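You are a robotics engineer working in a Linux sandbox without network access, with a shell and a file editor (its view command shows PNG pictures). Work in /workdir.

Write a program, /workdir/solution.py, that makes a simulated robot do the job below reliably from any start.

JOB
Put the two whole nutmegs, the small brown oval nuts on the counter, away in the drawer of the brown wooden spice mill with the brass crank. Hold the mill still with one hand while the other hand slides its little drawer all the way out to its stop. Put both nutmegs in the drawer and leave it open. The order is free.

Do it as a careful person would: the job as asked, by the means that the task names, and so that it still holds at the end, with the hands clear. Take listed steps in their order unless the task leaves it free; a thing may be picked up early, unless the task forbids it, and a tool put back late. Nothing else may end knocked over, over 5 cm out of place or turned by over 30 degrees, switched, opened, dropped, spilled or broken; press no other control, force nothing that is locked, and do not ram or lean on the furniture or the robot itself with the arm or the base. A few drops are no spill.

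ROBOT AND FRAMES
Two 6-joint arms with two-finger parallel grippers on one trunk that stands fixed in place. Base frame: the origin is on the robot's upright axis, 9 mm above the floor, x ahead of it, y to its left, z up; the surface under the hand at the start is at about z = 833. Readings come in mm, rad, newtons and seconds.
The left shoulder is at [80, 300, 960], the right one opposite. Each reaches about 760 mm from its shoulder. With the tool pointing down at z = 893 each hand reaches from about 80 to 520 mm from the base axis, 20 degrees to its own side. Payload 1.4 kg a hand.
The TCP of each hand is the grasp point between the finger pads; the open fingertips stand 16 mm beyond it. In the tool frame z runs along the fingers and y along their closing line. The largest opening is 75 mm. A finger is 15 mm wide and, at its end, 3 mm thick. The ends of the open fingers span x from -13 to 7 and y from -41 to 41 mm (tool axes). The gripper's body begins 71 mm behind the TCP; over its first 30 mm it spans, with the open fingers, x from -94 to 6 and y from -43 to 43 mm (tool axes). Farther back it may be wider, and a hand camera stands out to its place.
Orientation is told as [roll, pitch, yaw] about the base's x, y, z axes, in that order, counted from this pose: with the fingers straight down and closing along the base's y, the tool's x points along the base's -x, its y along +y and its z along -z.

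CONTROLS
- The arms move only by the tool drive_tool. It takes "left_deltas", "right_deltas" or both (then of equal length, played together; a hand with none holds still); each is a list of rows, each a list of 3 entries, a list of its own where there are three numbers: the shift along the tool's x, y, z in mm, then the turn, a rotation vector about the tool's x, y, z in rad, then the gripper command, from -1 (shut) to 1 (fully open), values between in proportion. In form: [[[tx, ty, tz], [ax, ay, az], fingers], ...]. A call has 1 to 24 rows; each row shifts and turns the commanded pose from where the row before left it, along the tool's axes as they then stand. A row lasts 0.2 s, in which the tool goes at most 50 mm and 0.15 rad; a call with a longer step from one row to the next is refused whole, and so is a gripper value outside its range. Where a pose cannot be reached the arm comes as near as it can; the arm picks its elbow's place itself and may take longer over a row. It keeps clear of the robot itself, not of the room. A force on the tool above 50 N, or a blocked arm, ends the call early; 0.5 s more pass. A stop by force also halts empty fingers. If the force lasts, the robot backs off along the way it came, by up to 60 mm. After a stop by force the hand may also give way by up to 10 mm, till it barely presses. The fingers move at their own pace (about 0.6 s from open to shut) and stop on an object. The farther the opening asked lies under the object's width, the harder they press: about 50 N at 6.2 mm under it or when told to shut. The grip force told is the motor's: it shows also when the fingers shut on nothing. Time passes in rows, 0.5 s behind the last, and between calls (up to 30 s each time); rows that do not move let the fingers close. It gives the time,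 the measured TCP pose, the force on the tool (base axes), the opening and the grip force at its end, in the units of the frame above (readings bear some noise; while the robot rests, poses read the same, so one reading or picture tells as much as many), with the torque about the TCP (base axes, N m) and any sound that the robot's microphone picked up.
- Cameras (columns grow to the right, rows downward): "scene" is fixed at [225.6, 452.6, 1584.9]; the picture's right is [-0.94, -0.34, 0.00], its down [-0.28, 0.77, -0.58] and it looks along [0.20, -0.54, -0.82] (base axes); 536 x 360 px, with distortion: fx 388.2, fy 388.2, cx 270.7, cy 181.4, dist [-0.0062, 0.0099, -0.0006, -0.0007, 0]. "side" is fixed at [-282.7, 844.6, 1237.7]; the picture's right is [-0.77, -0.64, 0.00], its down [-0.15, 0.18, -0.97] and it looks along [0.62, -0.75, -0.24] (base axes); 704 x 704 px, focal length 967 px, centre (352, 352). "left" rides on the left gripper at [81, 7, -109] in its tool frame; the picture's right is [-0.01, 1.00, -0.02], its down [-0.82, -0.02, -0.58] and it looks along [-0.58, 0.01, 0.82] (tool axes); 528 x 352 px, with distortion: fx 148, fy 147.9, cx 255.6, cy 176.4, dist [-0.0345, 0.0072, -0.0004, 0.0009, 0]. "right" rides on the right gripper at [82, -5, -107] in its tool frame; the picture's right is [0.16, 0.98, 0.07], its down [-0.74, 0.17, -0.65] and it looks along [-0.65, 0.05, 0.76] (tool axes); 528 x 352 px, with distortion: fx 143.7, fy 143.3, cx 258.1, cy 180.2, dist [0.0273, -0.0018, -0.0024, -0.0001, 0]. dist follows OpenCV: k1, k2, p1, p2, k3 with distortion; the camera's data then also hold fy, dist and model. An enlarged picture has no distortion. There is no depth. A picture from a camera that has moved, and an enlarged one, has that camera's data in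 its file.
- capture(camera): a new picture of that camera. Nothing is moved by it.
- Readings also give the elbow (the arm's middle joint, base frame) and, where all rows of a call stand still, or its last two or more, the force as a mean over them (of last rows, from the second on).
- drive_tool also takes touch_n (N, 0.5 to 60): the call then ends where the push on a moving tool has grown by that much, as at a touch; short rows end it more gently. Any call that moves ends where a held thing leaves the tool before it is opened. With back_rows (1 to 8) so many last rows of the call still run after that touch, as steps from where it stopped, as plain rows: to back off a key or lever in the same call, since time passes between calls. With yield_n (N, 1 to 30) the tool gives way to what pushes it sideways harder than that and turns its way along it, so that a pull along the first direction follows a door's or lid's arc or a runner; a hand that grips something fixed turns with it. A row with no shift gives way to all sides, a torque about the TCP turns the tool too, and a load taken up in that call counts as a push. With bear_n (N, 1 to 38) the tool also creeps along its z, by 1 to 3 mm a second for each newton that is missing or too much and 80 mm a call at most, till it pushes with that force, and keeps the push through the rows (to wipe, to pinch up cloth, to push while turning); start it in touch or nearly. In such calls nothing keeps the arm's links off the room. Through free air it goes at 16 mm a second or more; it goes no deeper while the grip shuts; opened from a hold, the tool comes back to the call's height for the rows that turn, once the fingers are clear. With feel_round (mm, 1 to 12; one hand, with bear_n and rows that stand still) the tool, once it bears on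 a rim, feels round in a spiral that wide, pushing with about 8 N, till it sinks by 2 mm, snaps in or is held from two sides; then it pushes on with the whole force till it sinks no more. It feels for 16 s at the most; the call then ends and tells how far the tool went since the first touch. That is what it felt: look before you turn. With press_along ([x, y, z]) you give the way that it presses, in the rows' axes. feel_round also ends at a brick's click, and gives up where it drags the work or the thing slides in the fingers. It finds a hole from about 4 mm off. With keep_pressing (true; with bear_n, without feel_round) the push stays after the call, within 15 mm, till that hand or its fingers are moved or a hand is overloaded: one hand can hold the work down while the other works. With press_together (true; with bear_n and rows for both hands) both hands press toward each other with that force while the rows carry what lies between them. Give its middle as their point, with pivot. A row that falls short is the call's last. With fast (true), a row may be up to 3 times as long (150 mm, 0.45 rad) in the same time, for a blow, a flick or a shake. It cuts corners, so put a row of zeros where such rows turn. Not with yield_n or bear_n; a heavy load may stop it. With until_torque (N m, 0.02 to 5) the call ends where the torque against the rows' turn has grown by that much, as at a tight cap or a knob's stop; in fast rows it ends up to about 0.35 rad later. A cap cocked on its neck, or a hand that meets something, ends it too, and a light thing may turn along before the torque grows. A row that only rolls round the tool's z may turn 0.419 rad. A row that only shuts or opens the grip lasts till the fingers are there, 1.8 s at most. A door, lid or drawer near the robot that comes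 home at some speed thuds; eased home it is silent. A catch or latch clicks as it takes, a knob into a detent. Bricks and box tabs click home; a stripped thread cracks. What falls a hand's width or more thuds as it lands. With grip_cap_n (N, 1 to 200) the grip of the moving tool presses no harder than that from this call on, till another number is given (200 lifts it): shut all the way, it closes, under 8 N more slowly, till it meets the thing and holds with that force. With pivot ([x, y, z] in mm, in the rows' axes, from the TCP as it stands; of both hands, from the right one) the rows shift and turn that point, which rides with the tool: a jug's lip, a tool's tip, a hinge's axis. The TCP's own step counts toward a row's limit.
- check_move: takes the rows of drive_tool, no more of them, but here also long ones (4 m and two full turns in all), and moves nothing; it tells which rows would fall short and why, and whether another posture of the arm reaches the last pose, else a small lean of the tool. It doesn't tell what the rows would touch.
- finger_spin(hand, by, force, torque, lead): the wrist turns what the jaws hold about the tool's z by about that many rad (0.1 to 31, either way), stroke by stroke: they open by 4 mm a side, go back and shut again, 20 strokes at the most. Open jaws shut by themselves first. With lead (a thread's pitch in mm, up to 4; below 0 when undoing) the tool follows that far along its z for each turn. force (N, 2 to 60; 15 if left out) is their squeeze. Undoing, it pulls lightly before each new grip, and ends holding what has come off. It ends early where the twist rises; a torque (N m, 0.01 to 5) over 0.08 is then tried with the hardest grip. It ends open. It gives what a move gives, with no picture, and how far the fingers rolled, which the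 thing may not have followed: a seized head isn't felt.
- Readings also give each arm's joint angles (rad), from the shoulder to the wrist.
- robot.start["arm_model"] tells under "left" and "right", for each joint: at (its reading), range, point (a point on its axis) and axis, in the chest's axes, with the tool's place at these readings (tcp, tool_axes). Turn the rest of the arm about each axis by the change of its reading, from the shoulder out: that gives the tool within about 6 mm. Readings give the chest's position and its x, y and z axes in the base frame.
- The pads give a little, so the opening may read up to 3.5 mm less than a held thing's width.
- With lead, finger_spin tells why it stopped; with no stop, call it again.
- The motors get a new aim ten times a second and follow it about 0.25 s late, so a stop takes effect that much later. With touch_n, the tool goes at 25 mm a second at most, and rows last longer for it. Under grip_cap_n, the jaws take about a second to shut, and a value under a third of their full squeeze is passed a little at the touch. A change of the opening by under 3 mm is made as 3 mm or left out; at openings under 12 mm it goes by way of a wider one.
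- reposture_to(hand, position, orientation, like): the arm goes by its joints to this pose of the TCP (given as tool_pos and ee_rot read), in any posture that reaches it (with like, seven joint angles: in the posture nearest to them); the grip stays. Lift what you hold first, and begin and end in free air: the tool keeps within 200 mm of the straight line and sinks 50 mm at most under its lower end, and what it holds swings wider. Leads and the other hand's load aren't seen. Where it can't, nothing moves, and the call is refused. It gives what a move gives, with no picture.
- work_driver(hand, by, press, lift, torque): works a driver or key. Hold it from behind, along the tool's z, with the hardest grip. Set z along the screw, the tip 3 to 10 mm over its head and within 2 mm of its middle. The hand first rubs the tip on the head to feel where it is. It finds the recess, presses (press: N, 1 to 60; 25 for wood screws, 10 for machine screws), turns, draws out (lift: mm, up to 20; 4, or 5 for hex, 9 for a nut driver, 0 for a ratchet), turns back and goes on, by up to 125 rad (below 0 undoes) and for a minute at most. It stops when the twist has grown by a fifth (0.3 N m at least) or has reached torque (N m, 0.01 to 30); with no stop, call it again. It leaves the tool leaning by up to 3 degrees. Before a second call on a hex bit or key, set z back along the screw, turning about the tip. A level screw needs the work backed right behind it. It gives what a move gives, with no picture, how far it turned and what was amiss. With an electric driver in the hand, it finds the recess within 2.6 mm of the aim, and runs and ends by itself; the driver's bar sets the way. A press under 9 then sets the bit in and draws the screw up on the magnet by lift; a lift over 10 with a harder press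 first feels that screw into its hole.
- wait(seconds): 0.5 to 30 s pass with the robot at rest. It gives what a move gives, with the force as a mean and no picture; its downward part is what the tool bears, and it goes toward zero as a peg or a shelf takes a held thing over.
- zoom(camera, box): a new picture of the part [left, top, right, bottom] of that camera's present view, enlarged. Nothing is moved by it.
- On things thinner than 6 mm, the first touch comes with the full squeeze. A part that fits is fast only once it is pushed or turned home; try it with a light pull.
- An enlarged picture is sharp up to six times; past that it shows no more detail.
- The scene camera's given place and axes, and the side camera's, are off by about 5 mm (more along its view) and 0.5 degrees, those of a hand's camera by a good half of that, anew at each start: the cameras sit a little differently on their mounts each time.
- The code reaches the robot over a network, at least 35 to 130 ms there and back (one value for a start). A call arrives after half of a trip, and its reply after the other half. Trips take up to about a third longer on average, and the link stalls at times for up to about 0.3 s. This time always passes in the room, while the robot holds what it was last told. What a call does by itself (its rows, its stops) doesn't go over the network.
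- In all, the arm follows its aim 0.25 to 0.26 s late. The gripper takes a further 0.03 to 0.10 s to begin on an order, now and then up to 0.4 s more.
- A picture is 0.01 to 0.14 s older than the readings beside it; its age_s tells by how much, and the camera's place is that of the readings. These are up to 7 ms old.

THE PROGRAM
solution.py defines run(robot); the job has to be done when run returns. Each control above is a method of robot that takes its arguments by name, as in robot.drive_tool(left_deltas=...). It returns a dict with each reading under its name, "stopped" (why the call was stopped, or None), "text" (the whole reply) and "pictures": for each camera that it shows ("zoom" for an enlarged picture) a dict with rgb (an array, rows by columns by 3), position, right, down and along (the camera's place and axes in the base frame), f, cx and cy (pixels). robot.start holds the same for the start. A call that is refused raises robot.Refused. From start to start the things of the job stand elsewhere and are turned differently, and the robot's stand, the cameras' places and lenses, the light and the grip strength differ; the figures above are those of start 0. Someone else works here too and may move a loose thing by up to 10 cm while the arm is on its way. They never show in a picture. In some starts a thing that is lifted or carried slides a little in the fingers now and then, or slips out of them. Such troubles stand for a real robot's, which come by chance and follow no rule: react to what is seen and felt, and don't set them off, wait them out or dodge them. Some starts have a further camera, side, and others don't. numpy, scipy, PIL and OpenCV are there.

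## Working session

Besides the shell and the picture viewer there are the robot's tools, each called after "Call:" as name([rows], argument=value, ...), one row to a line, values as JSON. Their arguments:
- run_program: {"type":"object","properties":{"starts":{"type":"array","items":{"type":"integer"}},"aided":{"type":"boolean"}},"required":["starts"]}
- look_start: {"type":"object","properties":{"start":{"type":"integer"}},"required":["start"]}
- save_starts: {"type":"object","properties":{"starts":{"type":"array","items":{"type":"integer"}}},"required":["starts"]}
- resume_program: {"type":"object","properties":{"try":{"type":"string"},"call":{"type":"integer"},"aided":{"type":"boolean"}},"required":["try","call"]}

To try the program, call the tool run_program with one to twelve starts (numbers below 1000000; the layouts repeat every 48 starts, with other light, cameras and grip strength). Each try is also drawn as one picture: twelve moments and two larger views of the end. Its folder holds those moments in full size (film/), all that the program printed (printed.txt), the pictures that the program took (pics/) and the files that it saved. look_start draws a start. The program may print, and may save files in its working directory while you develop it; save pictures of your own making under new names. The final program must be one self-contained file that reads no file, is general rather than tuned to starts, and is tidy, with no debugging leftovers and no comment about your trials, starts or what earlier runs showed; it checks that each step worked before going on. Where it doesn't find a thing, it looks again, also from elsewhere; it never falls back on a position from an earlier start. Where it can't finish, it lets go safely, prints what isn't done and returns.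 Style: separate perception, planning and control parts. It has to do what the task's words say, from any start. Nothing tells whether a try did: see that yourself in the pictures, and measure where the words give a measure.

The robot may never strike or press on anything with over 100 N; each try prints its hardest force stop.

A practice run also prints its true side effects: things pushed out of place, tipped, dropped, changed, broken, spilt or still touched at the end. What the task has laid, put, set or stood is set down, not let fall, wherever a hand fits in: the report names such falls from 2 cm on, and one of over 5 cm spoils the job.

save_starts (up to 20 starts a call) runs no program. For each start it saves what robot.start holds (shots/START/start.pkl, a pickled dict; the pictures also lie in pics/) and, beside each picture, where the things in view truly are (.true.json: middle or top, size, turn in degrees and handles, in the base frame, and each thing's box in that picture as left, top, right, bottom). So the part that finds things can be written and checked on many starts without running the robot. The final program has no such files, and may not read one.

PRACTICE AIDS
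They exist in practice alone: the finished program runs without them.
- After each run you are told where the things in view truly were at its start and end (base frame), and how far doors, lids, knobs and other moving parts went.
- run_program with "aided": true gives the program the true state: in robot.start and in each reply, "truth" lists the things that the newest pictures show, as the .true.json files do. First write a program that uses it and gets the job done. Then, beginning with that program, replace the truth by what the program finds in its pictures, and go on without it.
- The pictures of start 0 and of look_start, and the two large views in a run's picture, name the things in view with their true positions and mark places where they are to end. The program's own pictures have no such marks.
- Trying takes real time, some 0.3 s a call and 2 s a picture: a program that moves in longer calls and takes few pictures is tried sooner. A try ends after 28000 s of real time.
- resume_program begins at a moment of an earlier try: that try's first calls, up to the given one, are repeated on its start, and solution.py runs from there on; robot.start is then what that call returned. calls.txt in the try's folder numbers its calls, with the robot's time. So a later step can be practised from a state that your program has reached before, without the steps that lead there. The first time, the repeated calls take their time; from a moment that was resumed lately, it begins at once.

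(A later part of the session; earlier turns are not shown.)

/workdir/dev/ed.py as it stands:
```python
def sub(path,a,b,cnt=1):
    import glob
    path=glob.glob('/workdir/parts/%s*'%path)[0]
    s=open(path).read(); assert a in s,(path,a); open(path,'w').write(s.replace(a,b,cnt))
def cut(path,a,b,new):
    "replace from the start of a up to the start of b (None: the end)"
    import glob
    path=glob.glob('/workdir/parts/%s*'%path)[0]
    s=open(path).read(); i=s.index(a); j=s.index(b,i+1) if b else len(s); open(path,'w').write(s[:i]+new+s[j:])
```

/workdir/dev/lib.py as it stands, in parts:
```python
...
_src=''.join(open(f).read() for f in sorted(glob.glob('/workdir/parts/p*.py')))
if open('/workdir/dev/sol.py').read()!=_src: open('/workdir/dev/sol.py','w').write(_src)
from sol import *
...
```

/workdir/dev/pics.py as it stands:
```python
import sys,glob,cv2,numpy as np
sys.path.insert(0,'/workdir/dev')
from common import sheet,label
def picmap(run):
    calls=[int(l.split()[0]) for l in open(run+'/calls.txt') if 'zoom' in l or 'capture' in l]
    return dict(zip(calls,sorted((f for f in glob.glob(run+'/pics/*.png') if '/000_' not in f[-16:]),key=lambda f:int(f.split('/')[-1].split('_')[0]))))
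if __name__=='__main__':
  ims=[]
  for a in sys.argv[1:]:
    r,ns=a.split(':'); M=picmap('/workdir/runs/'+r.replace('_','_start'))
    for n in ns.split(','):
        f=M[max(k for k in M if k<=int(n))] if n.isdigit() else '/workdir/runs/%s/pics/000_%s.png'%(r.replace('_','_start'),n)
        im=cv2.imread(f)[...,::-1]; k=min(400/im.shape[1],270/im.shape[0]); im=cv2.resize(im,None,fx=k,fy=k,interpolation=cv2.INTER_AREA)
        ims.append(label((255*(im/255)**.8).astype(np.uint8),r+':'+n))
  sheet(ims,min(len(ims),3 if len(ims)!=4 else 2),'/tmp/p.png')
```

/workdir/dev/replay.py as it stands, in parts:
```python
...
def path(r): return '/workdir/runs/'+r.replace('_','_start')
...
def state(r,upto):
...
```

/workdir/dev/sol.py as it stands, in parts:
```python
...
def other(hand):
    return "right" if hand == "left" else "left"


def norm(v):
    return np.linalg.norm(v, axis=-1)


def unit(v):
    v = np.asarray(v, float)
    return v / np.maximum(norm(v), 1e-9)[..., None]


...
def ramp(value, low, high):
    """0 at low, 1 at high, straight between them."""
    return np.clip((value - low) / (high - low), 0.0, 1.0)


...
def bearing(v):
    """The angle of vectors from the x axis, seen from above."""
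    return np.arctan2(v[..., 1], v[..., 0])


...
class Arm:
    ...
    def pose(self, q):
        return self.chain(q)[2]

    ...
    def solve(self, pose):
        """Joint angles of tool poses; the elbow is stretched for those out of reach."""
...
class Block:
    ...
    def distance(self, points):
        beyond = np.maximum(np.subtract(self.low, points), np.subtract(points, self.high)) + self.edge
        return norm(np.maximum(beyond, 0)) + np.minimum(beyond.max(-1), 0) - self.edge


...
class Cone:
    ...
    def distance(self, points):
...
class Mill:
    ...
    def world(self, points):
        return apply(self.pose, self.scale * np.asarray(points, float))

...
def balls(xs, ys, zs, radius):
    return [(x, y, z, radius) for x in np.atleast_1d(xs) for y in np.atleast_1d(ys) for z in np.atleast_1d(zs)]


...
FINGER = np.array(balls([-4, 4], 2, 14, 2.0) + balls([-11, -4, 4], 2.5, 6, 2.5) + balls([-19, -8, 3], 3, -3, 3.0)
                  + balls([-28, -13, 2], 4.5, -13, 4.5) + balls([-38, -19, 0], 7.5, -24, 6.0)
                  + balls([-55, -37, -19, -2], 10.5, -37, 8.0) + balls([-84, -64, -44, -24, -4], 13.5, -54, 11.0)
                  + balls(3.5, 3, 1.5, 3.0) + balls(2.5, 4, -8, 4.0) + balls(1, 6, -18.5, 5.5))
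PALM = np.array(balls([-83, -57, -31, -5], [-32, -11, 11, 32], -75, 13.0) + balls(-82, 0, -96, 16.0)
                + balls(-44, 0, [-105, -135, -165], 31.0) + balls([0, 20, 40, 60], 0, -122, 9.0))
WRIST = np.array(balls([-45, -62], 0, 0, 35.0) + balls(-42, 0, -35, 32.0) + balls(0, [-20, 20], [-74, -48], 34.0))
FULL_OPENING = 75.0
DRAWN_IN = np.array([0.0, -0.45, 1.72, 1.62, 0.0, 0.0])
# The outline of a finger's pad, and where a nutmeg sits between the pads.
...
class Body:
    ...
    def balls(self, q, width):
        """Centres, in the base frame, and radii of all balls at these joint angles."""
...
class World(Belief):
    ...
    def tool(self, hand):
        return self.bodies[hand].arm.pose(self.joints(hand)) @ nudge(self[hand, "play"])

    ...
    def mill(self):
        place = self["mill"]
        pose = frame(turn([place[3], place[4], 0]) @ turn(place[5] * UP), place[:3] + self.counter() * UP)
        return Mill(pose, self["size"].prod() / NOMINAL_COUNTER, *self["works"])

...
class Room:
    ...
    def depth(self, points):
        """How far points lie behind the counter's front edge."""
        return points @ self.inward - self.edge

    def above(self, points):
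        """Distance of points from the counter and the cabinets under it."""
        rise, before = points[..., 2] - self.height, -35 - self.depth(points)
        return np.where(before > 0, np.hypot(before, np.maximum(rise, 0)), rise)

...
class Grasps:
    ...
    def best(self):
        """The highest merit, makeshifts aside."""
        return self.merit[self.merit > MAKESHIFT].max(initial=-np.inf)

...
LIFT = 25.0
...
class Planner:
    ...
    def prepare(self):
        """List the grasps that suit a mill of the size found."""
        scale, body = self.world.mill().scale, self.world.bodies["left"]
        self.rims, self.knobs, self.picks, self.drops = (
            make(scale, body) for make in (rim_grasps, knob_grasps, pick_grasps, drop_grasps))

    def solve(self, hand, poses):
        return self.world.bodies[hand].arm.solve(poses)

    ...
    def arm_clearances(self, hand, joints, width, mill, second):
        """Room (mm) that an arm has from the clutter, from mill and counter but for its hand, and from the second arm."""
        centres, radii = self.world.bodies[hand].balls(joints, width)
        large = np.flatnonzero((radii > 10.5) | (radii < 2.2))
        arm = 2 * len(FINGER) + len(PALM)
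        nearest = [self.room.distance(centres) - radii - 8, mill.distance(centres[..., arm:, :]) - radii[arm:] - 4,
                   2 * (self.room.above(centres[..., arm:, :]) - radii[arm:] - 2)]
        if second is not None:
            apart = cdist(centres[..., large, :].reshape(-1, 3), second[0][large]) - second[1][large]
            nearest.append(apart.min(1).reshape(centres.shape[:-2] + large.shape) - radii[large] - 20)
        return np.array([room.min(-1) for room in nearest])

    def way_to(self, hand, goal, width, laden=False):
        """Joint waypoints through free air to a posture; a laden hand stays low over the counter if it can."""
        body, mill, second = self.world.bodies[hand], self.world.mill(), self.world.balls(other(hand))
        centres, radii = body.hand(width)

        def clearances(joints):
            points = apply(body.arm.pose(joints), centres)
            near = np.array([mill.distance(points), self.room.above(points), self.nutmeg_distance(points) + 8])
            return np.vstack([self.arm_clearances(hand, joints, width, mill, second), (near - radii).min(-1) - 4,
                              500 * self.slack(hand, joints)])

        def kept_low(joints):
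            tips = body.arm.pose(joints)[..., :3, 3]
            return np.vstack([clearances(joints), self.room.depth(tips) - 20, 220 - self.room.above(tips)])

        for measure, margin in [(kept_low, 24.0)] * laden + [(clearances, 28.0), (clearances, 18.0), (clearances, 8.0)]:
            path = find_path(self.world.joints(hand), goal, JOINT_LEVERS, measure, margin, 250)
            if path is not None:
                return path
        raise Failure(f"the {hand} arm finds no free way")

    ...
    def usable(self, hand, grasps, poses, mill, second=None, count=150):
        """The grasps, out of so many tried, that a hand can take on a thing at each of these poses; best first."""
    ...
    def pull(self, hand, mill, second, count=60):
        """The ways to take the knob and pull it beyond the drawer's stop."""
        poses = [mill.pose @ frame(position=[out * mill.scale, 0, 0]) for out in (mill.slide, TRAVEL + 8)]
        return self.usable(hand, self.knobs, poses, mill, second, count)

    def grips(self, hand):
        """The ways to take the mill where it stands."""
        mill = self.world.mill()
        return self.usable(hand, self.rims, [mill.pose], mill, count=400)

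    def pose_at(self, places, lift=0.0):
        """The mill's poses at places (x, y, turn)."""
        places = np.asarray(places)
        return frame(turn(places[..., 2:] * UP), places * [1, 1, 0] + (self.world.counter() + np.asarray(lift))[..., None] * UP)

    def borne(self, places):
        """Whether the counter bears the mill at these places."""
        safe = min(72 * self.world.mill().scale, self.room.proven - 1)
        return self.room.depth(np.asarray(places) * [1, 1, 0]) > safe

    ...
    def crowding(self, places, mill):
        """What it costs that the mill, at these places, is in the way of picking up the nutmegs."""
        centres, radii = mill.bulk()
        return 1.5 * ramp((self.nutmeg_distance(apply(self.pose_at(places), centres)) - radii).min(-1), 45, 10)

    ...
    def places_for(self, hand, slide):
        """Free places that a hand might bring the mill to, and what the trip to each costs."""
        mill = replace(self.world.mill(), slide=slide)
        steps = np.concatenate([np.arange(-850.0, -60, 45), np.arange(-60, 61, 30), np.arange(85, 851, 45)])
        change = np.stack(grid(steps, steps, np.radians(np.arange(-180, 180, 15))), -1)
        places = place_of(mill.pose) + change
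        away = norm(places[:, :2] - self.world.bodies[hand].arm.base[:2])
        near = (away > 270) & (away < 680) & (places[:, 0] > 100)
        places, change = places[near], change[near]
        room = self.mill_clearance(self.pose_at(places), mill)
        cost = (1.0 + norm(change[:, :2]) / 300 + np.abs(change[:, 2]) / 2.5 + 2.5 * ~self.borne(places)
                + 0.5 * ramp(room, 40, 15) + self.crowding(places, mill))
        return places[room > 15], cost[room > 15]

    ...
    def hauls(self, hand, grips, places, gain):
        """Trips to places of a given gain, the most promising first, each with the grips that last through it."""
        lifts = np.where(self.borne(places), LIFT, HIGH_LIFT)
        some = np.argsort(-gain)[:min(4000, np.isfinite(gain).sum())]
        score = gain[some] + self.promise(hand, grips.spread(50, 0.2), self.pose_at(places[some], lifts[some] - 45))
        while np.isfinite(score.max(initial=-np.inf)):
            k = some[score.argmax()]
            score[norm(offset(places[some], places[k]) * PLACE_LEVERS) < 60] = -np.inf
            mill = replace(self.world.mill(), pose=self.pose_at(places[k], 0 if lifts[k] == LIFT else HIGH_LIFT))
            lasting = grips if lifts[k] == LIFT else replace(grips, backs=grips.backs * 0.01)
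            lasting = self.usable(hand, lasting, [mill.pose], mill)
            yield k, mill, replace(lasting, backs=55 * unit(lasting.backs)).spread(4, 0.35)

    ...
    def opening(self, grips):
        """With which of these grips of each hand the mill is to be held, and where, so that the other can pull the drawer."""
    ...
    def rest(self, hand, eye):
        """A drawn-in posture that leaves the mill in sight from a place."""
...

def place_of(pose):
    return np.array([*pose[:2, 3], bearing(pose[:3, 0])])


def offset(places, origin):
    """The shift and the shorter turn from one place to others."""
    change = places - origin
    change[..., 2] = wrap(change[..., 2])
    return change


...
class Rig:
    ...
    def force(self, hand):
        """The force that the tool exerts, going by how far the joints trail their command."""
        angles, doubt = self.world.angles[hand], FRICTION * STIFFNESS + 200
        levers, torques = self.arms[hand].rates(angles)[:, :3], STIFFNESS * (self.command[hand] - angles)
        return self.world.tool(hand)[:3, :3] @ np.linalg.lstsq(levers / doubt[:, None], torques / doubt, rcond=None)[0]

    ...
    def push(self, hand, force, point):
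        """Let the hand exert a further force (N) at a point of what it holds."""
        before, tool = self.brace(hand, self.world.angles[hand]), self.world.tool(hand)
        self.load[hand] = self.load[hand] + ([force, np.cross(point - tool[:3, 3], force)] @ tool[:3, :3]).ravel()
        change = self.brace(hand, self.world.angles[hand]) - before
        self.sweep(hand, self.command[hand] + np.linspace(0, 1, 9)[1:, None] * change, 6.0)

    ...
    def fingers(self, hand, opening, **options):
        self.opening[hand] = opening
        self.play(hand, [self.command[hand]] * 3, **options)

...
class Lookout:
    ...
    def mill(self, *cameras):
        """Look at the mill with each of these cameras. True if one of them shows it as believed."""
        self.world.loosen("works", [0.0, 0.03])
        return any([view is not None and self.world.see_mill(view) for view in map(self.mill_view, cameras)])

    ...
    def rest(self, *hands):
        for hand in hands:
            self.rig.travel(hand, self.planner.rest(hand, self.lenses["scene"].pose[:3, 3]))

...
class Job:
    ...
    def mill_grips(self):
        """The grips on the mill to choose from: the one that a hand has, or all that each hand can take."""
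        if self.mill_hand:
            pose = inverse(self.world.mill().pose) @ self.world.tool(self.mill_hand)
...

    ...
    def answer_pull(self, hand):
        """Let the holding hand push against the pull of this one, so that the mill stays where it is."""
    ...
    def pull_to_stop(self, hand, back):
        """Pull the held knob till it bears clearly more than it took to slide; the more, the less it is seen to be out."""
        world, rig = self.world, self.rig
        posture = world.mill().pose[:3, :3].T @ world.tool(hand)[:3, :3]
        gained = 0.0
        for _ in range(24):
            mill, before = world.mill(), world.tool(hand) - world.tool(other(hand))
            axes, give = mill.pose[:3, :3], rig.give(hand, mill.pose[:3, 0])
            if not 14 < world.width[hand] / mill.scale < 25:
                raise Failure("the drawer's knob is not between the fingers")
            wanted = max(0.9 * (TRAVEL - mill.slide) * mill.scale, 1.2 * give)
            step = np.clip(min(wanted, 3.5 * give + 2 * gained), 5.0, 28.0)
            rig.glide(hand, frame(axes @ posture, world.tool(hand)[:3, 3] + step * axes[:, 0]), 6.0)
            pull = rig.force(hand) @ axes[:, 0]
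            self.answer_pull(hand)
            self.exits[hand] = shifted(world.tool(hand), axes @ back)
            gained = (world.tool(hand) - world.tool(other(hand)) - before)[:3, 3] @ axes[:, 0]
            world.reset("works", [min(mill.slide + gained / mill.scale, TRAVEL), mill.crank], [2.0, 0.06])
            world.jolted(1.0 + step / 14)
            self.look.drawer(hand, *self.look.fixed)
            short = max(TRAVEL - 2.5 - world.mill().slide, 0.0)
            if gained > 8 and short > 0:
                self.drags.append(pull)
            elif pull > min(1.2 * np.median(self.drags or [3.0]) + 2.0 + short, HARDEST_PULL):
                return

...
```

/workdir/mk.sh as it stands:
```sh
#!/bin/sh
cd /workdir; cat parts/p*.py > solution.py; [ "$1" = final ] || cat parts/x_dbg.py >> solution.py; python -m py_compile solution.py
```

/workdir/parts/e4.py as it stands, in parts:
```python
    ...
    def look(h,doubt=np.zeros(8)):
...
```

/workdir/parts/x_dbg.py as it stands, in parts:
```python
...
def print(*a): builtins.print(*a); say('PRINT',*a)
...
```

```bash
cd /workdir && python - <<'E'
import sys; sys.path.insert(0,'dev')
from ed import *
sub('p2','FULL_OPENING = 75.0\n','CAMERA_BALL = 2 * len(FINGER) + len(PALM)\nFULL_OPENING = 75.0\n')
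sub('p7','''        arm = 2 * len(FINGER) + len(PALM)
        nearest = [self.room.distance(centres) - radii - 8, mill.distance(centres[..., arm:, :]) - radii[arm:] - 4,
                   2 * (self.room.above(centres[..., arm:, :]) - radii[arm:] - 2)]
        if second is not None:
            apart = cdist(centres[..., large, :].reshape(-1, 3), second[0][large]) - second[1][large]
            nearest.append(apart.min(1).reshape(centres.shape[:-2] + large.shape) - radii[large] - 20)
''','''        arm, girth = centres[..., CAMERA_BALL:, :], radii[CAMERA_BALL:]
        nearest = [self.room.distance(centres) - radii - 8, mill.distance(arm) - girth - 4,
                   2 * (self.room.above(arm) - girth - 2)]
        if second is not None:
            berth = radii[large] + np.where(large == CAMERA_BALL, 26, 10)
            apart = cdist(centres[..., large, :].reshape(-1, 3), second[0][large]) - berth
            nearest.append(apart.min(1).reshape(centres.shape[:-2] + large.shape) - berth)
''')
sub('p7','''        for measure, margin in [(kept_low, 24.0)] * laden + [(clearances, 28.0), (clearances, 18.0), (clearances, 8.0)]:''',
'''        for measure, margin in [(kept_low, 24.0)] * laden + [(clearances, margin) for margin in (28.0, 18.0, 8.0, 0.0)]:''')
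sub('p7','safe = min(72 * self.world.mill().scale, self.room.proven - 1)','safe = min(42 * self.world.mill().scale, self.room.proven - 1)')
sub('p7','''        cost = (1.0 + norm(change[:, :2]) / 300 + np.abs(change[:, 2]) / 2.5 + 2.5 * ~self.borne(places)
                + 0.5 * ramp(room, 40, 15) + self.crowding(places, mill))''','''        overhang = 1.5 * ramp(self.room.depth(places * [1, 1, 0]) / mill.scale, 80, 40) + 3.5 * ~self.borne(places)
        cost = (1.0 + norm(change[:, :2]) / 300 + np.abs(change[:, 2]) / 2.5 + overhang + 0.5 * ramp(room, 40, 15)
                + self.crowding(places, mill))''')
sub('p7','''            lasting = grips if lifts[k] == LIFT else replace(grips, backs=grips.backs * 0.01)
            lasting = self.usable(hand, lasting, [mill.pose], mill)
''','''            lasting = self.usable(hand, grips if lifts[k] == LIFT else aloft, [mill.pose], mill)
''')
sub('p7','''        some = np.argsort(-gain)[:min(4000''','''        aloft = replace(grips, backs=grips.backs * 0.01, merit=grips.merit - twisting(grips.poses))
        some = np.argsort(-gain)[:min(4000''')
sub('p7','''def place_of(pose):''','''def twisting(grips):
    """What a grip on the hanging mill loses in merit because the pull would turn the rim out of the fingers."""
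    return np.abs(unit(grips[:, :2, 3])[:, 1]) * (1.5 + 1.5 * np.maximum(grips[:, 0, 2], 0))


def place_of(pose):''')
sub('p9b','''            pull = rig.force(hand) @ axes[:, 0]
            self.answer_pull(hand)
''','''            pull = rig.force(hand) @ axes[:, 0]
            askew = rig.force(hand) - pull * axes[:, 0]
            if norm(askew) > 3.5:
                rig.push(hand, -0.6 * askew, world.tool(hand)[:3, 3])
            self.answer_pull(hand)
''')
E
cat > dev/t_open.py <<'E'
import sys; sys.path.insert(0,'/workdir/dev')
from replay import *
import time
for a in sys.argv[1:]:
    r,n=a.split(':'); job=state(r,int(n)); import sol as S
    P=job.planner; w=job.world; P.prepare(); t=time.time()
    try:
        H=P.opening(job.mill_grips()); e=H.places[-1]; o=S.offset(e,H.places[0]); G=H.grip.poses
        m=S.replace(w.mill(),pose=P.pose_at(e,0 if P.borne(e) else 45)); hb=w.bodies[H.hand].balls(P.solve(H.hand,m.pose@G),6.)
        print(a,H.hand,'merit %.1f pull %.1f n%d d%d t%d depth %d'%(H.grip.merit,P.pull(S.other(H.hand),m,hb).best(),len(H.places),S.norm(o[:2]),np.degrees(o[2]),P.room.depth(e*[1,1,0])),'' if P.borne(e) else 'AIR','theta %d zx %.1f'%(np.degrees(S.bearing(G[:3,3])),G[0,2]),'%.1fs'%(time.time()-t))
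    except S.Failure as e: print(a,e)
E
python dev/t_open.py 014_105:27 014_107:27 016_110:30 016_116:31 017_124:35 014_133:23 017_136:33 018_139:36 018_143:31 018_177:36 2>&1 | grep -v Setback
cat > /tmp/t1.py <<'E'
import sys; sys.path.insert(0,'/workdir/dev')
from replay import *
job=state('018_177',99)
from lib import *
P,w=job.planner,job.world
goal=P.rest('right',job.look.lenses['scene'].pose[:3,3])
t=time.time(); print(np.array(P.way_to('right',goal,49)),time.time()-t)
E
python /tmp/t1.py 2>&1 | tail -12
```

```text
014_105:27 right merit -1.2 pull -0.7 n2 d235 t135 depth 77  theta -104 zx 0.9 0.7s
014_107:27 right merit -1.4 pull -0.6 n2 d177 t45 depth 54  theta -104 zx 0.9 0.6s
016_110:30 left merit -0.7 pull -0.4 n2 d311 t-14 depth -127 AIR theta 1 zx -0.4 1.1s
016_116:31 left merit -3.4 pull -0.4 n8 d355 t-119 depth -48 AIR theta 130 zx 0.7 0.7s
017_124:35 left merit -2.0 pull -0.3 n2 d321 t-45 depth -252 AIR theta -132 zx 0.6 0.8s
014_133:23 right merit -1.2 pull -0.5 n8 d625 t135 depth -245 AIR theta -14 zx 0.0 4.7s
017_136:33 left merit -1.9 pull -0.3 n2 d356 t15 depth -155 AIR theta 45 zx -0.8 0.7s
018_139:36 left merit -1.5 pull -0.4 n2 d266 t15 depth -46 AIR theta 23 zx -0.6 1.3s
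018_143:31 right merit -2.9 pull -0.3 n2 d317 t59 depth -54 AIR theta -131 zx 0.7 0.6s
018_177:36 left merit -1.3 pull -0.4 n2 d336 t-75 depth -200 AIR theta -9 zx -0.3 1.2s
 [ 0.92  0.12  1.82 -0.08  0.24 -0.97]
 [ 0.84 -0.03  1.83  0.03 -0.16 -0.58]
 [ 0.84 -0.03  1.83  0.03 -0.16 -0.58]
 [ 0.85 -0.03  1.82  0.05 -0.18 -0.59]
 [ 0.85 -0.03  1.82  0.07 -0.19 -0.59]
 [ 0.87 -0.02  1.78  0.35 -0.41 -0.68]
 [ 0.94  0.01  1.62  1.26 -1.11 -0.97]
 [ 0.94  0.01  1.61  1.33 -1.16 -1.  ]
 [ 0.59 -0.14  1.64  1.43 -0.8  -0.68]
 [ 0.51 -0.17  1.65  1.45 -0.72 -0.61]
 [-0.2  -0.45  1.72  1.62 -0.    0.03]
 [-0.2  -0.45  1.72  1.62  0.    0.  ]] 4.024363040924072
```

```bash
cd /workdir && ./mk.sh; cat dev/ev.py
```

```text
"compact account of aided tries: what truly moved, when"
import sys,re,glob,pickle,numpy as np
def things(r):
    T=r.get('truth',[]); return T['things'] if isinstance(T,dict) else T
def account(d):
    log=pickle.load(open(d+'/log.pkl','rb')); L=open(d+'/out.txt').read().split('\n')
    marks={}
    for l in L:
        m=re.match(r'\s*#(\d+) (take_mill|lift_mill|set_mill_down|release_mill|pull_drawer|pick_nutmeg|bring_nutmeg|recover|survey) (?!->)',l)
        if m: marks[int(m[1])+1]={'take_mill':'take','lift_mill':'LIFT','set_mill_down':'down','release_mill':'rel','pull_drawer':'pull','pick_nutmeg':'pick','bring_nutmeg':'set','recover':'BACK','survey':'survey'}[m[2]]
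    seen=[]; segs=[['start',0,{}]]; nuts={}
    for i,(n,k,R) in enumerate(log):
        if i in marks: segs.append([marks[i],i,{}])
        E=segs[-1][2]
        for o in things(R):
            if 'centre' not in o: continue
            name=o['name']; c=np.array(o['centre'],float)
            v=np.array([o['now'],0,0,0,0]) if 'now' in o else np.array([*c,o.get('yaw',0),o.get('tilt',0)])
            same=[s for s in seen if s[0]==name and s[3]!=i]; s=min(same,key=lambda s:np.linalg.norm(s[2]-c),default=None)
            if s is None or (np.linalg.norm(s[2]-c)>45 and 'mill' not in name and (name!='nutmeg' or sum(t[0]==name for t in seen)<2)): seen.append([name,v,c,i]); continue
            dv=v-s[1]; dv[3]=(dv[3]+180)%360-180; s[1:]=v,c,i
            if name=='nutmeg':
                if segs[-1][0]=='set' and n=='drive_tool':
                    rows=k.get('left_deltas') or k['right_deltas']
                    if rows[0][2]>-.9 and dv[2]<0: E['fall']=[np.array([-dv[2]]),i]
                continue
            if dv.any():
                e=E.setdefault(name.replace('spice ','').replace('mill ',''),[np.zeros(5),i]); e[0]=e[0]+dv
    out=[]
    for name,i,E in segs[1:]:
        t=[]
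        for key,(v,j) in E.items():
            if key=='mill' and name in('LIFT','down'): continue
            if key=='drawer' and abs(v[0])<1: continue
            if key in('drawer','fall') or (key=='crank' and abs(v[0])>3): t.append('%s %d'%(key,v[0]))
            elif key!='crank' and (np.linalg.norm(v[:3])>2 or abs(v[3:]).max()>1): t.append('%s@%d %.0fmm %+d°%s'%(key if key=='mill' else key.upper(),j,np.linalg.norm(v[:3]),v[3],' tilt%+d'%v[4] if abs(v[4])>1 else ''))
        out.append('%s%d%s'%(name,i,'(%s)'%', '.join(t) if t else ''))
    print(d.split('/')[-1].replace('start',''),'L%d:'%(int(d.split('start')[-1])%48),' '.join(out),'|',' '.join(re.sub(r'\s+',' ',l.replace('PRINT ','')) for l in L if re.search('PRINT|END|CRASH',l)))
for a in sys.argv[1:] if __name__=="__main__" else []:
    for d in sorted(glob.glob('/workdir/runs/'+(a.replace('_','_start') if '_' in a else a+'_*')),key=lambda d:int(d.split('start')[-1])):
        try: account(d)
        except FileNotFoundError: print(d,'NO LOG')
```

Call:
run_program(starts=[4807,9614,14418,19237,24016,28803,33609,38411,43220,48028])

```text
start 4807: the program ran to its end; ended at 240 s after 170 calls; force stops 0; side effects: none; picture: runs/019_start4807/film.png
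truly, at the start (base frame, mm): spice mill middle [463.0, -188.0, 927.0], turned -96.0 degrees; spice mill drawer middle [444.0, -186.0, 881.0], slid to 0.0 (shut 0.0, open 65.0); nutmeg middle [512.0, 45.0, 864.0], turned 3.0 degrees; spice mill drawer top [458.0, -188.0, 872.0], turned -96.0 degrees; nutmeg middle [602.0, 37.0, 864.0], turned 134.0 degrees; spice mill crank middle [458.0, -234.0, 1021.0], turned to 0.0 degrees (shut 0.0, open 360.0); bottle of lemon juice middle [620.0, 189.0, 934.0], turned 136.0 degrees; strawberry middle [630.0, -488.0, 872.0], turned -157.0 degrees; bag of nuts middle [525.0, 534.0, 949.0], turned -39.0 degrees; wide drawer cabinet top drawer middle [597.0, 320.0, 708.0], slid to 0.0 (shut 0.0, open 486.0); berry dish middle [662.0, -510.0, 866.0], turned 3.0 degrees; strawberry middle [679.0, -486.0, 873.0], turned -21.0 degrees; open-bay cabinet drawer middle [632.0, -284.0, 708.0], slid to 0.0 (shut 0.0, open 486.0); strawberry middle [703.0, -527.0, 870.0], turned 86.0 degrees; box of cake mix middle [718.0, -307.0, 939.0], turned -53.0 degrees; slice of bread middle [537.0, -771.0, 876.0]
truly, at the end (base frame, mm): spice mill middle [461.0, -189.0, 927.0], turned -95.0 degrees; spice mill drawer middle [377.0, -181.0, 881.0], slid to 65.4 (shut 0.0, open 65.0); nutmeg middle [408.0, -176.0, 880.0], turned -65.0 degrees; spice mill drawer top [391.0, -183.0, 872.0], turned -95.0 degrees; nutmeg middle [364.0, -177.0, 880.0], turned 104.0 degrees; spice mill crank middle [457.0, -235.0, 1021.0], turned to 0.0 degrees (shut 0.0, open 360.0); bag of nuts middle [525.0, 534.0, 949.0], turned -39.0 degrees; salt bottle middle [335.0, 713.0, 948.0], turned -107.0 degrees; bottle of lemon juice middle [620.0, 189.0, 934.0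], turned 136.0 degrees
truly, parts that move: spice mill drawer slides from 0 (shut) to 65 (open) mm: 0 at the start, 0 to 65.4 on the way, 65.4 at the end; spice mill crank turns from 0 (shut) to 360 (open) degrees: 0 at the start, 0 to 0 on the way, 0 at the end; wide drawer cabinet top drawer slides from 0 (shut) to 486 (open) mm: 0 at the start, 0 to 0 on the way, 0 at the end; open-bay cabinet drawer slides from 0 (shut) to 486 (open) mm: 0 at the start, 0 to 0 on the way, 0 at the end; rice cooker cook button slides from 0 (shut) to 1 (open) mm: -0 at the start, -0 to -0 on the way, -0 at the end; blender speed dial turns from 0 (shut) to 120 (open) degrees: 0 at the start, 0 to 0 on the way, 0 at the end

start 9614: the program ran to its end; ended at 279 s after 216 calls; force stops 0; side effects: none; picture: runs/019_start9614/film.png
truly, at the start (base frame, mm): spice mill middle [300.0, 711.0, 1061.0], turned 14.0 degrees; spice mill drawer middle [305.0, 690.0, 1009.0], slid to 0.0 (shut 0.0, open 74.0); nutmeg middle [48.0, 649.0, 990.0], turned -110.0 degrees; nutmeg middle [175.0, 738.0, 990.0], turned -66.0 degrees
truly, at the end (base frame, mm): spice mill middle [313.0, 698.0, 1061.0], turned 8.0 degrees; spice mill drawer middle [325.0, 603.0, 1009.0], slid to 74.2 (shut 0.0, open 74.0); nutmeg middle [354.0, 598.0, 1008.0], turned -85.0 degrees; spice mill drawer top [323.0, 619.0, 998.0], turned 8.0 degrees; nutmeg middle [324.0, 626.0, 1010.0], turned -50.0 degrees; spice mill crank middle [365.0, 705.0, 1168.0], turned to -0.0 degrees (shut 0.0, open 360.0); bottle of tonic water middle [-104.0, 615.0, 1104.0], turned -55.0 degrees
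truly, parts that move: spice mill drawer slides from 0 (shut) to 74 (open) mm: 0 at the start, 0 to 74.3 on the way, 74.2 at the end; spice mill crank turns from 0 (shut) to 360 (open) degrees: 0 at the start, 0 to 0 on the way, -0 at the end; open-bay cabinet drawer slides from 0 (shut) to 552 (open) mm: 0 at the start, 0 to 0 on the way, 0 at the end; rice cooker cook button slides from 0 (shut) to 2 (open) mm: -0 at the start, -0 to -0 on the way, -0 at the end; blender speed dial turns from 0 (shut) to 120 (open) degrees: 0 at the start, 0 to 0 on the way, 0 at the end; wide drawer cabinet top drawer slides from 0 (shut) to 552 (open) mm: 0 at the start, 0 to 0 on the way, 0 at the end

start 14418: the program ran to its end; ended at 312 s after 243 calls; force stops 0; side effects: none; picture: runs/019_start14418/film.png
truly, at the start (base frame, mm): spice mill middle [527.0, 442.0, 1060.0], turned -8.0 degrees; spice mill drawer middle [524.0, 421.0, 1007.0], slid to 0.0 (shut 0.0, open 75.0); nutmeg middle [367.0, 742.0, 988.0], turned 165.0 degrees; spice mill drawer top [526.0, 436.0, 996.0], turned -8.0 degrees; nutmeg middle [380.0, 589.0, 988.0], turned 95.0 degrees
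truly, at the end (base frame, mm): spice mill middle [514.0, 440.0, 1060.0], turned -7.0 degrees; spice mill drawer middle [502.0, 344.0, 1007.0], slid to 75.4 (shut 0.0, open 75.0); nutmeg middle [489.0, 366.0, 1008.0], turned 106.0 degrees; spice mill drawer top [504.0, 359.0, 996.0], turned -7.0 degrees; nutmeg middle [513.0, 349.0, 1007.0], turned 138.0 degrees; spice mill crank middle [567.0, 434.0, 1169.0], turned to -0.0 degrees (shut 0.0, open 360.0)
truly, parts that move: spice mill drawer slides from 0 (shut) to 75 (open) mm: 0 at the start, 0 to 75.4 on the way, 75.4 at the end; spice mill crank turns from 0 (shut) to 360 (open) degrees: 0 at the start, 0 to 0 on the way, -0 at the end; rice cooker cook button slides from 0 (shut) to 2 (open) mm: -0 at the start, -0 to -0 on the way, -0 at the end; open-bay cabinet drawer slides from 0 (shut) to 560 (open) mm: 0 at the start, 0 to 0 on the way, 0 at the end; blender speed dial turns from 0 (shut) to 120 (open) degrees: 0 at the start, 0 to 0 on the way, 0 at the end; wide drawer cabinet top drawer slides from 0 (shut) to 560 (open) mm: 0 at the start, 0 to 0 on the way, 0 at the end

start 19237: the program ran to its end; ended at 542 s after 350 calls; force stops 0; side effects: none; picture: runs/019_start19237/film.png
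truly, at the start (base frame, mm): spice mill middle [245.0, -686.0, 1050.0], turned -61.0 degrees; spice mill drawer middle [226.0, -697.0, 998.0], slid to 0.0 (shut 0.0, open 74.0); nutmeg middle [475.0, -587.0, 980.0], turned 149.0 degrees; nutmeg middle [562.0, -472.0, 980.0], turned 13.0 degrees; spice mill crank middle [270.0, -732.0, 1157.0], turned to 0.0 degrees (shut 0.0, open 360.0); olive oil bottle middle [633.0, 290.0, 1111.0], turned -129.0 degrees; bottle of iced tea middle [410.0, -414.0, 1093.0], turned 9.0 degrees; open-bay cabinet drawer middle [263.0, -847.0, 804.0], slid to 0.0 (shut 0.0, open 548.0)
truly, at the end (base frame, mm): spice mill middle [250.0, -683.0, 1050.0], turned -60.0 degrees; spice mill drawer middle [168.0, -731.0, 998.0], slid to 73.8 (shut 0.0, open 74.0); nutmeg middle [178.0, -732.0, 998.0], turned -161.0 degrees; spice mill drawer top [181.0, -723.0, 988.0], turned -60.0 degrees; nutmeg middle [175.0, -752.0, 998.0], turned 163.0 degrees; bottle of iced tea middle [410.0, -414.0, 1093.0], turned 9.0 degrees; olive oil bottle middle [633.0, 290.0, 1111.0], turned -129.0 degrees
truly, parts that move: spice mill drawer slides from 0 (shut) to 74 (open) mm: 0 at the start, 0 to 73.8 on the way, 73.8 at the end; spice mill crank turns from 0 (shut) to 360 (open) degrees: 0 at the start, 0 to 0.4 on the way, 0.3 at the end; open-bay cabinet drawer slides from 0 (shut) to 548 (open) mm: 0 at the start, 0 to 0 on the way, 0 at the end; blender speed dial turns from 0 (shut) to 120 (open) degrees: 0 at the start, 0 to 0 on the way, 0 at the end; rice cooker cook button slides from 0 (shut) to 2 (open) mm: -0 at the start, -0 to -0 on the way, -0 at the end; wide drawer cabinet top drawer slides from 0 (shut) to 548 (open) mm: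 0 at the start, 0 to 0 on the way, 0 at the end
Setback: no way was found to hold the mill with one hand and pull its drawer with the other.

start 24016: the program ran to its end; ended at 253 s after 187 calls; force stops 0; side effects: none; picture: runs/019_start24016/film.png
truly, at the start (base frame, mm): spice mill middle [626.0, -137.0, 1031.0], turned -138.0 degrees; spice mill drawer middle [612.0, -121.0, 981.0], slid to 0.0 (shut 0.0, open 72.0); nutmeg middle [696.0, 136.0, 962.0], turned -23.0 degrees; spice mill drawer top [622.0, -133.0, 970.0], turned -138.0 degrees; nutmeg middle [530.0, 64.0, 962.0], turned -76.0 degrees; can of garden peas middle [576.0, 201.0, 1009.0], turned -58.0 degrees; spice mill crank middle [588.0, -172.0, 1136.0], turned to 0.0 degrees (shut 0.0, open 360.0)
truly, at the end (base frame, mm): spice mill middle [626.0, -136.0, 1031.0], turned -137.0 degrees; spice mill drawer middle [563.0, -67.0, 981.0], slid to 72.4 (shut 0.0, open 72.0); nutmeg middle [550.0, -93.0, 981.0], turned -61.0 degrees; spice mill drawer top [573.0, -79.0, 970.0], turned -137.0 degrees; nutmeg middle [577.0, -59.0, 981.0], turned -144.0 degrees; can of garden peas middle [576.0, 201.0, 1009.0], turned -58.0 degrees; spice mill crank middle [588.0, -171.0, 1136.0], turned to 0.0 degrees (shut 0.0, open 360.0)
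truly, parts that move: spice mill drawer slides from 0 (shut) to 72 (open) mm: 0 at the start, 0 to 72.4 on the way, 72.4 at the end; spice mill crank turns from 0 (shut) to 360 (open) degrees: 0 at the start, 0 to 0 on the way, 0 at the end; open-bay cabinet drawer slides from 0 (shut) to 538 (open) mm: 0 at the start, 0 to 0 on the way, 0 at the end; rice cooker cook button slides from 0 (shut) to 2 (open) mm: -0 at the start, -0 to -0 on the way, -0 at the end; blender speed dial turns from 0 (shut) to 120 (open) degrees: 0 at the start, 0 to 0 on the way, 0 at the end; wide drawer cabinet top drawer slides from 0 (shut) to 538 (open) mm: 0 at the start, 0 to 0 on the way, 0 at the end

start 28803: the program ran to its end; ended at 419 s after 300 calls; force stops 1, the hardest at 50 N; side effects: none; picture: runs/019_start28803/film.png
truly, at the start (base frame, mm): spice mill middle [384.0, 638.0, 1055.0], turned 83.0 degrees; spice mill drawer middle [406.0, 636.0, 1003.0], slid to 0.0 (shut 0.0, open 75.0); nutmeg middle [273.0, 847.0, 984.0], turned 59.0 degrees; nutmeg middle [144.0, 639.0, 984.0], turned 102.0 degrees; spice mill crank middle [391.0, 691.0, 1163.0], turned to 0.0 degrees (shut 0.0, open 360.0); open-bay cabinet drawer middle [539.0, 568.0, 806.0], slid to 0.0 (shut 0.0, open 554.0)
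truly, at the end (base frame, mm): spice mill middle [384.0, 638.0, 1055.0], turned 83.0 degrees; spice mill drawer middle [480.0, 627.0, 1003.0], slid to 74.6 (shut 0.0, open 75.0); nutmeg middle [456.0, 603.0, 1002.0], turned 110.0 degrees; spice mill drawer top [464.0, 629.0, 992.0], turned 83.0 degrees; nutmeg middle [471.0, 627.0, 1002.0], turned 175.0 degrees; spice mill crank middle [390.0, 690.0, 1163.0], turned to -0.0 degrees (shut 0.0, open 360.0)
truly, parts that move: spice mill drawer slides from 0 (shut) to 75 (open) mm: 0 at the start, 0 to 74.6 on the way, 74.6 at the end; spice mill crank turns from 0 (shut) to 360 (open) degrees: 0 at the start, 0 to 0 on the way, -0 at the end; open-bay cabinet drawer slides from 0 (shut) to 554 (open) mm: 0 at the start, 0 to 0 on the way, 0 at the end; rice cooker cook button slides from 0 (shut) to 2 (open) mm: -0 at the start, -0 to -0 on the way, -0 at the end; blender speed dial turns from 0 (shut) to 120 (open) degrees: 0 at the start, 0 to 0 on the way, 0 at the end; blender jug beater turns from 0 (shut) to 360 (open) degrees: 0 at the start, 0 to 0 on the way, 0 at the end; blender drive turns from 0 (shut) to 180 (open) degrees: -0 at the start, -0 to -0 on the way, -0 at the end
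Setback: stopped in row 6 (right hand): the force on the tool passed its limit at 50 N (the readings are from after the stop); the commanded pose is now the measured one.

start 33609: the program ran to its end; ended at 341 s after 251 calls; force stops 0; side effects: none; picture: runs/019_start33609/film.png
truly, at the start (base frame, mm): spice mill middle [296.0, -609.0, 1025.0], turned -5.0 degrees; spice mill drawer middle [294.0, -631.0, 974.0], slid to 0.0 (shut 0.0, open 72.0); nutmeg middle [611.0, -541.0, 955.0], turned -41.0 degrees; nutmeg middle [557.0, -366.0, 955.0], turned 43.0 degrees; jar of apricot jam middle [95.0, -749.0, 994.0], turned -18.0 degrees; spice mill crank middle [347.0, -614.0, 1129.0], turned to 0.0 degrees (shut 0.0, open 360.0); strawberry middle [78.0, -874.0, 964.0], turned 149.0 degrees; berry dish middle [78.0, -917.0, 958.0], turned -51.0 degrees; open-bay cabinet drawer middle [263.0, -745.0, 783.0], slid to 0.0 (shut 0.0, open 537.0); blender speed dial middle [307.0, -955.0, 1032.0], turned to 0.0 degrees (shut 0.0, open 120.0)
truly, at the end (base frame, mm): spice mill middle [283.0, -584.0, 1025.0], turned -17.0 degrees; spice mill drawer middle [256.0, -674.0, 974.0], slid to 72.3 (shut 0.0, open 72.0); nutmeg middle [248.0, -681.0, 973.0], turned -88.0 degrees; spice mill drawer top [260.0, -660.0, 964.0], turned -17.0 degrees; nutmeg middle [274.0, -670.0, 974.0], turned -29.0 degrees; spice mill crank middle [332.0, -599.0, 1129.0], turned to -0.0 degrees (shut 0.0, open 360.0); box of cocoa middle [651.0, -204.0, 1010.0], turned -69.0 degrees
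truly, parts that move: spice mill drawer slides from 0 (shut) to 72 (open) mm: 0 at the start, 0 to 72.3 on the way, 72.3 at the end; spice mill crank turns from 0 (shut) to 360 (open) degrees: 0 at the start, 0 to 0 on the way, -0 at the end; open-bay cabinet drawer slides from 0 (shut) to 537 (open) mm: 0 at the start, 0 to 0 on the way, 0 at the end; blender speed dial turns from 0 (shut) to 120 (open) degrees: 0 at the start, 0 to 0 on the way, 0 at the end; rice cooker cook button slides from 0 (shut) to 2 (open) mm: -0 at the start, -0 to -0 on the way, -0 at the end; blender jug beater turns from 0 (shut) to 360 (open) degrees: -0 at the start, -0 to -0 on the way, -0 at the end; wide drawer cabinet top drawer slides from 0 (shut) to 537 (open) mm: 0 at the start, 0 to 0 on the way, 0 at the end

start 38411: the program ran to its end; ended at 274 s after 231 calls; force stops 0; side effects: none; picture: runs/019_start38411/film.png
truly, at the start (base frame, mm): spice mill middle [333.0, -549.0, 1057.0], turned 82.0 degrees; spice mill drawer middle [354.0, -552.0, 1005.0], slid to 0.0 (shut 0.0, open 75.0); nutmeg middle [601.0, -454.0, 986.0], turned -115.0 degrees; nutmeg middle [524.0, -307.0, 986.0], turned 16.0 degrees; jar of plum jam middle [746.0, -342.0, 1026.0], turned -45.0 degrees; spice mill crank middle [340.0, -496.0, 1165.0], turned to 0.0 degrees (shut 0.0, open 360.0); wide drawer cabinet top drawer middle [762.0, -271.0, 807.0], slid to 0.0 (shut 0.0, open 557.0); olive oil bottle middle [727.0, 345.0, 1119.0], turned -131.0 degrees; clay dish middle [768.0, -646.0, 991.0], turned -41.0 degrees
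truly, at the end (base frame, mm): spice mill middle [330.0, -561.0, 1057.0], turned 81.0 degrees; spice mill drawer middle [426.0, -577.0, 1005.0], slid to 74.9 (shut 0.0, open 75.0); nutmeg middle [437.0, -592.0, 1004.0], turned -171.0 degrees; spice mill drawer top [411.0, -574.0, 994.0], turned 81.0 degrees; nutmeg middle [411.0, -598.0, 1004.0], turned -51.0 degrees; spice mill crank middle [338.0, -509.0, 1165.0], turned to 0.3 degrees (shut 0.0, open 360.0)
truly, parts that move: spice mill drawer slides from 0 (shut) to 75 (open) mm: 0 at the start, 0 to 74.9 on the way, 74.9 at the end; spice mill crank turns from 0 (shut) to 360 (open) degrees: 0 at the start, 0 to 0.3 on the way, 0.3 at the end; wide drawer cabinet top drawer slides from 0 (shut) to 557 (open) mm: 0 at the start, 0 to 0 on the way, 0 at the end; open-bay cabinet drawer slides from 0 (shut) to 557 (open) mm: 0 at the start, 0 to 0 on the way, 0 at the end; blender speed dial turns from 0 (shut) to 120 (open) degrees: 0 at the start, 0 to 0 on the way, 0 at the end; rice cooker cook button slides from 0 (shut) to 2 (open) mm: -0 at the start, -0 to -0 on the way, -0 at the end

start 43220: the program ran to its end; ended at 340 s after 270 calls; force stops 0; side effects: none; picture: runs/019_start43220/film.png
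truly, at the start (base frame, mm): spice mill middle [367.0, 598.0, 1050.0], turned 178.0 degrees; spice mill drawer middle [367.0, 620.0, 999.0], slid to 0.0 (shut 0.0, open 74.0); nutmeg middle [363.0, 809.0, 980.0], turned -50.0 degrees; nutmeg middle [170.0, 609.0, 980.0], turned 49.0 degrees; spice mill crank middle [315.0, 600.0, 1156.0], turned to 0.0 degrees (shut 0.0, open 360.0); box of wafers middle [520.0, 396.0, 1048.0], turned 82.0 degrees; wide drawer cabinet top drawer middle [95.0, 910.0, 804.0], slid to 0.0 (shut 0.0, open 546.0); baking powder tin middle [595.0, 556.0, 1036.0], turned 139.0 degrees; lid middle [595.0, 556.0, 1096.0], turned 139.0 degrees
truly, at the end (base frame, mm): spice mill middle [365.0, 595.0, 1050.0], turned 178.0 degrees; spice mill drawer middle [369.0, 690.0, 999.0], slid to 73.4 (shut 0.0, open 74.0); nutmeg middle [359.0, 689.0, 998.0], turned -59.0 degrees; spice mill drawer top [368.0, 675.0, 988.0], turned 178.0 degrees; nutmeg middle [393.0, 690.0, 998.0], turned 52.0 degrees; spice mill crank middle [312.0, 598.0, 1156.0], turned to -0.4 degrees (shut 0.0, open 360.0); box of wafers middle [520.0, 396.0, 1048.0], turned 82.0 degrees; baking powder tin middle [595.0, 556.0, 1036.0], turned 139.0 degrees; lid middle [595.0, 556.0, 1096.0], turned 139.0 degrees
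truly, parts that move: spice mill drawer slides from 0 (shut) to 74 (open) mm: 0 at the start, 0 to 73.5 on the way, 73.4 at the end; spice mill crank turns from 0 (shut) to 360 (open) degrees: 0 at the start, -0.4 to 0 on the way, -0.4 at the end; wide drawer cabinet top drawer slides from 0 (shut) to 546 (open) mm: 0 at the start, 0 to 0 on the way, 0 at the end; rice cooker cook button slides from 0 (shut) to 2 (open) mm: -0 at the start, -0 to -0 on the way, -0 at the end; open-bay cabinet drawer slides from 0 (shut) to 546 (open) mm: 0 at the start, 0 to 0 on the way, 0 at the end
Setback: the left hand does not see what it reaches for.
Setback: the left hand does not see what it reaches for.

start 48028: the program ran to its end; ended at 380 s after 301 calls; force stops 0; side effects: none; picture: runs/019_start48028/film.png
truly, at the start (base frame, mm): spice mill middle [458.0, 493.0, 1055.0], turned 101.0 degrees; spice mill drawer middle [480.0, 497.0, 1002.0], slid to 0.0 (shut 0.0, open 75.0); nutmeg middle [412.0, 704.0, 983.0], turned 37.0 degrees; nutmeg middle [263.0, 781.0, 983.0], turned -74.0 degrees; jar of turmeric middle [702.0, 464.0, 1026.0], turned 34.0 degrees; spice mill crank middle [448.0, 545.0, 1163.0], turned to 0.0 degrees (shut 0.0, open 360.0); can of sweet corn middle [210.0, 651.0, 1031.0], turned 123.0 degrees
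truly, at the end (base frame, mm): spice mill middle [460.0, 519.0, 1055.0], turned 101.0 degrees; spice mill drawer middle [555.0, 537.0, 1002.0], slid to 74.7 (shut 0.0, open 75.0); nutmeg middle [549.0, 556.0, 1002.0], turned 140.0 degrees; spice mill drawer top [540.0, 534.0, 992.0], turned 101.0 degrees; nutmeg middle [570.0, 529.0, 1002.0], turned -123.0 degrees; can of sweet corn middle [210.0, 651.0, 1031.0], turned 123.0 degrees; spice mill crank middle [444.0, 569.0, 1163.0], turned to 6.8 degrees (shut 0.0, open 360.0)
truly, parts that move: spice mill drawer slides from 0 (shut) to 75 (open) mm: 0 at the start, 0 to 74.8 on the way, 74.7 at the end; spice mill crank turns from 0 (shut) to 360 (open) degrees: 0 at the start, 0 to 6.8 on the way, 6.8 at the end; rice cooker cook button slides from 0 (shut) to 2 (open) mm: -0 at the start, -0 to -0 on the way, -0 at the end; open-bay cabinet drawer slides from 0 (shut) to 556 (open) mm: 0 at the start, 0 to 0 on the way, 0 at the end; blender speed dial turns from 0 (shut) to 120 (open) degrees: 0 at the start, 0 to 0 on the way, 0 at the end; wide drawer cabinet top drawer slides from 0 (shut) to 556 (open) mm: 0 at the start, 0 to 0 on the way, 0 at the end
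Setback: no hand can take a nutmeg to the drawer.
```

```bash
cd /workdir; python dev/ev.py 019 | cut -c1-420; cat dev/v.sh; grep -n "stopped in" runs/019_start28803/out.txt | cut -c1-60
```

```text
019_4807 L7: survey7 take33 pull45 rel93 pick99 set113 pick128 set144 | #170 END t 232.4 cpu 49
019_9614 L14: survey7 take35 LIFT44 pull68 LIFT113 down135 rel144 pick149 set166 pick180 set194 | #216 END t 274.3 cpu 50
019_14418 L18: survey7 take38 LIFT47 down65 pull79 LIFT134 down154 rel163 pick168 set188 pick204 set217 | #243 END t 306.3 cpu 56
019_19237 L37: survey7 BACK31 survey38 take50 LIFT60 pull97 LIFT176 down201 rel210 pick215 set229 pick247 set264 take281 LIFT292 down329 rel337 | #30 Setback: no way was found to hold the mill with one hand and pull its drawer with the other. #350 END t 539.3 cpu 206
019_24016 L16: survey7 take37 pull49 rel95 pick100 set119 pick136 set157 | #187 END t 246.9 cpu 53
019_28803 L3: survey7 take36 LIFT48 down72 pull83 BACK89 pull104 LIFT149 down166 rel175 pick181 set195 pick211 set225 take241 LIFT253 down275 rel284 | #88 Setback: stopped in row 6 (right hand): the force on the tool passed its limit at 50 N (the readings are from after the stop); the commanded pose is now the measured one. #300 END t 415.3 cpu 76
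019_33609 L9: survey7 take36 LIFT47 down73 pull82 LIFT133 down160 rel168 pick173 set188 pick205 set222 | #251 END t 336.3 cpu 62
019_38411 L11: survey7 take36 LIFT46 pull68 LIFT117 down139 rel151 pick156 set171 pick187 set202 | #231 END t 269.4 cpu 56
019_43220 L20: survey7 take36 LIFT47 pull73 LIFT125 down152 rel160 pick165 set183 BACK185 set194 pick211 set230 BACK232 set241 | #184 Setback: the left hand does not see what it reaches for. #231 Setback: the left hand does not see what it reaches for. #270 END t 334.6 cpu 70
019_48028 L28: survey7 take36 LIFT45 pull69 LIFT128 down148 rel158 pick163 set186 BACK200 survey207 pick218 set236 take251 LIFT260 down280 rel288 | #199 Setback: no hand can take a nutmeg to the drawer. #301 END t 377.5 cpu 72
#!/bin/sh
# v.sh RUN_START from to [all]
f=/workdir/runs/$(echo $1 | sed 's/_/_start/')/out.txt
awk -v a=${2:-0} -v b=${3:-99999} '{n=$1; sub(/#/,"",n); if (n+0>=a && n+0<=b || $1 !~ /^#/) print}' $f | { if [ -z "$4" ]; then grep -v "way_to\| \. "; else grep -v way_to; fi; } | sed 's/see_mill -> //; s/z0 tilt0 //; s/ (foot [0-9]* tilt 0)//; s/ s[01]\.[0-9]*//; s/  */ /g; s/\[ /[/g; s/ \]/]/g; s/slide -\?0\.[0-9] //; s/yaw-\?0 //; s/\. / /g;s/\.\]/]/g' | sed 's# crank -\?0/360##; s# drawer 0/[0-9]*##; s#ERR ##; s#move -> ##; s# deg##; s# ok##' | cut -c1-190
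117:   #88 ! r n8 t133 [ 471.9  217.  1015.7] F [1.3 1.2 2.7
118:#88 PRINT Setback: stopped in row 6 (right hand): the fo
```

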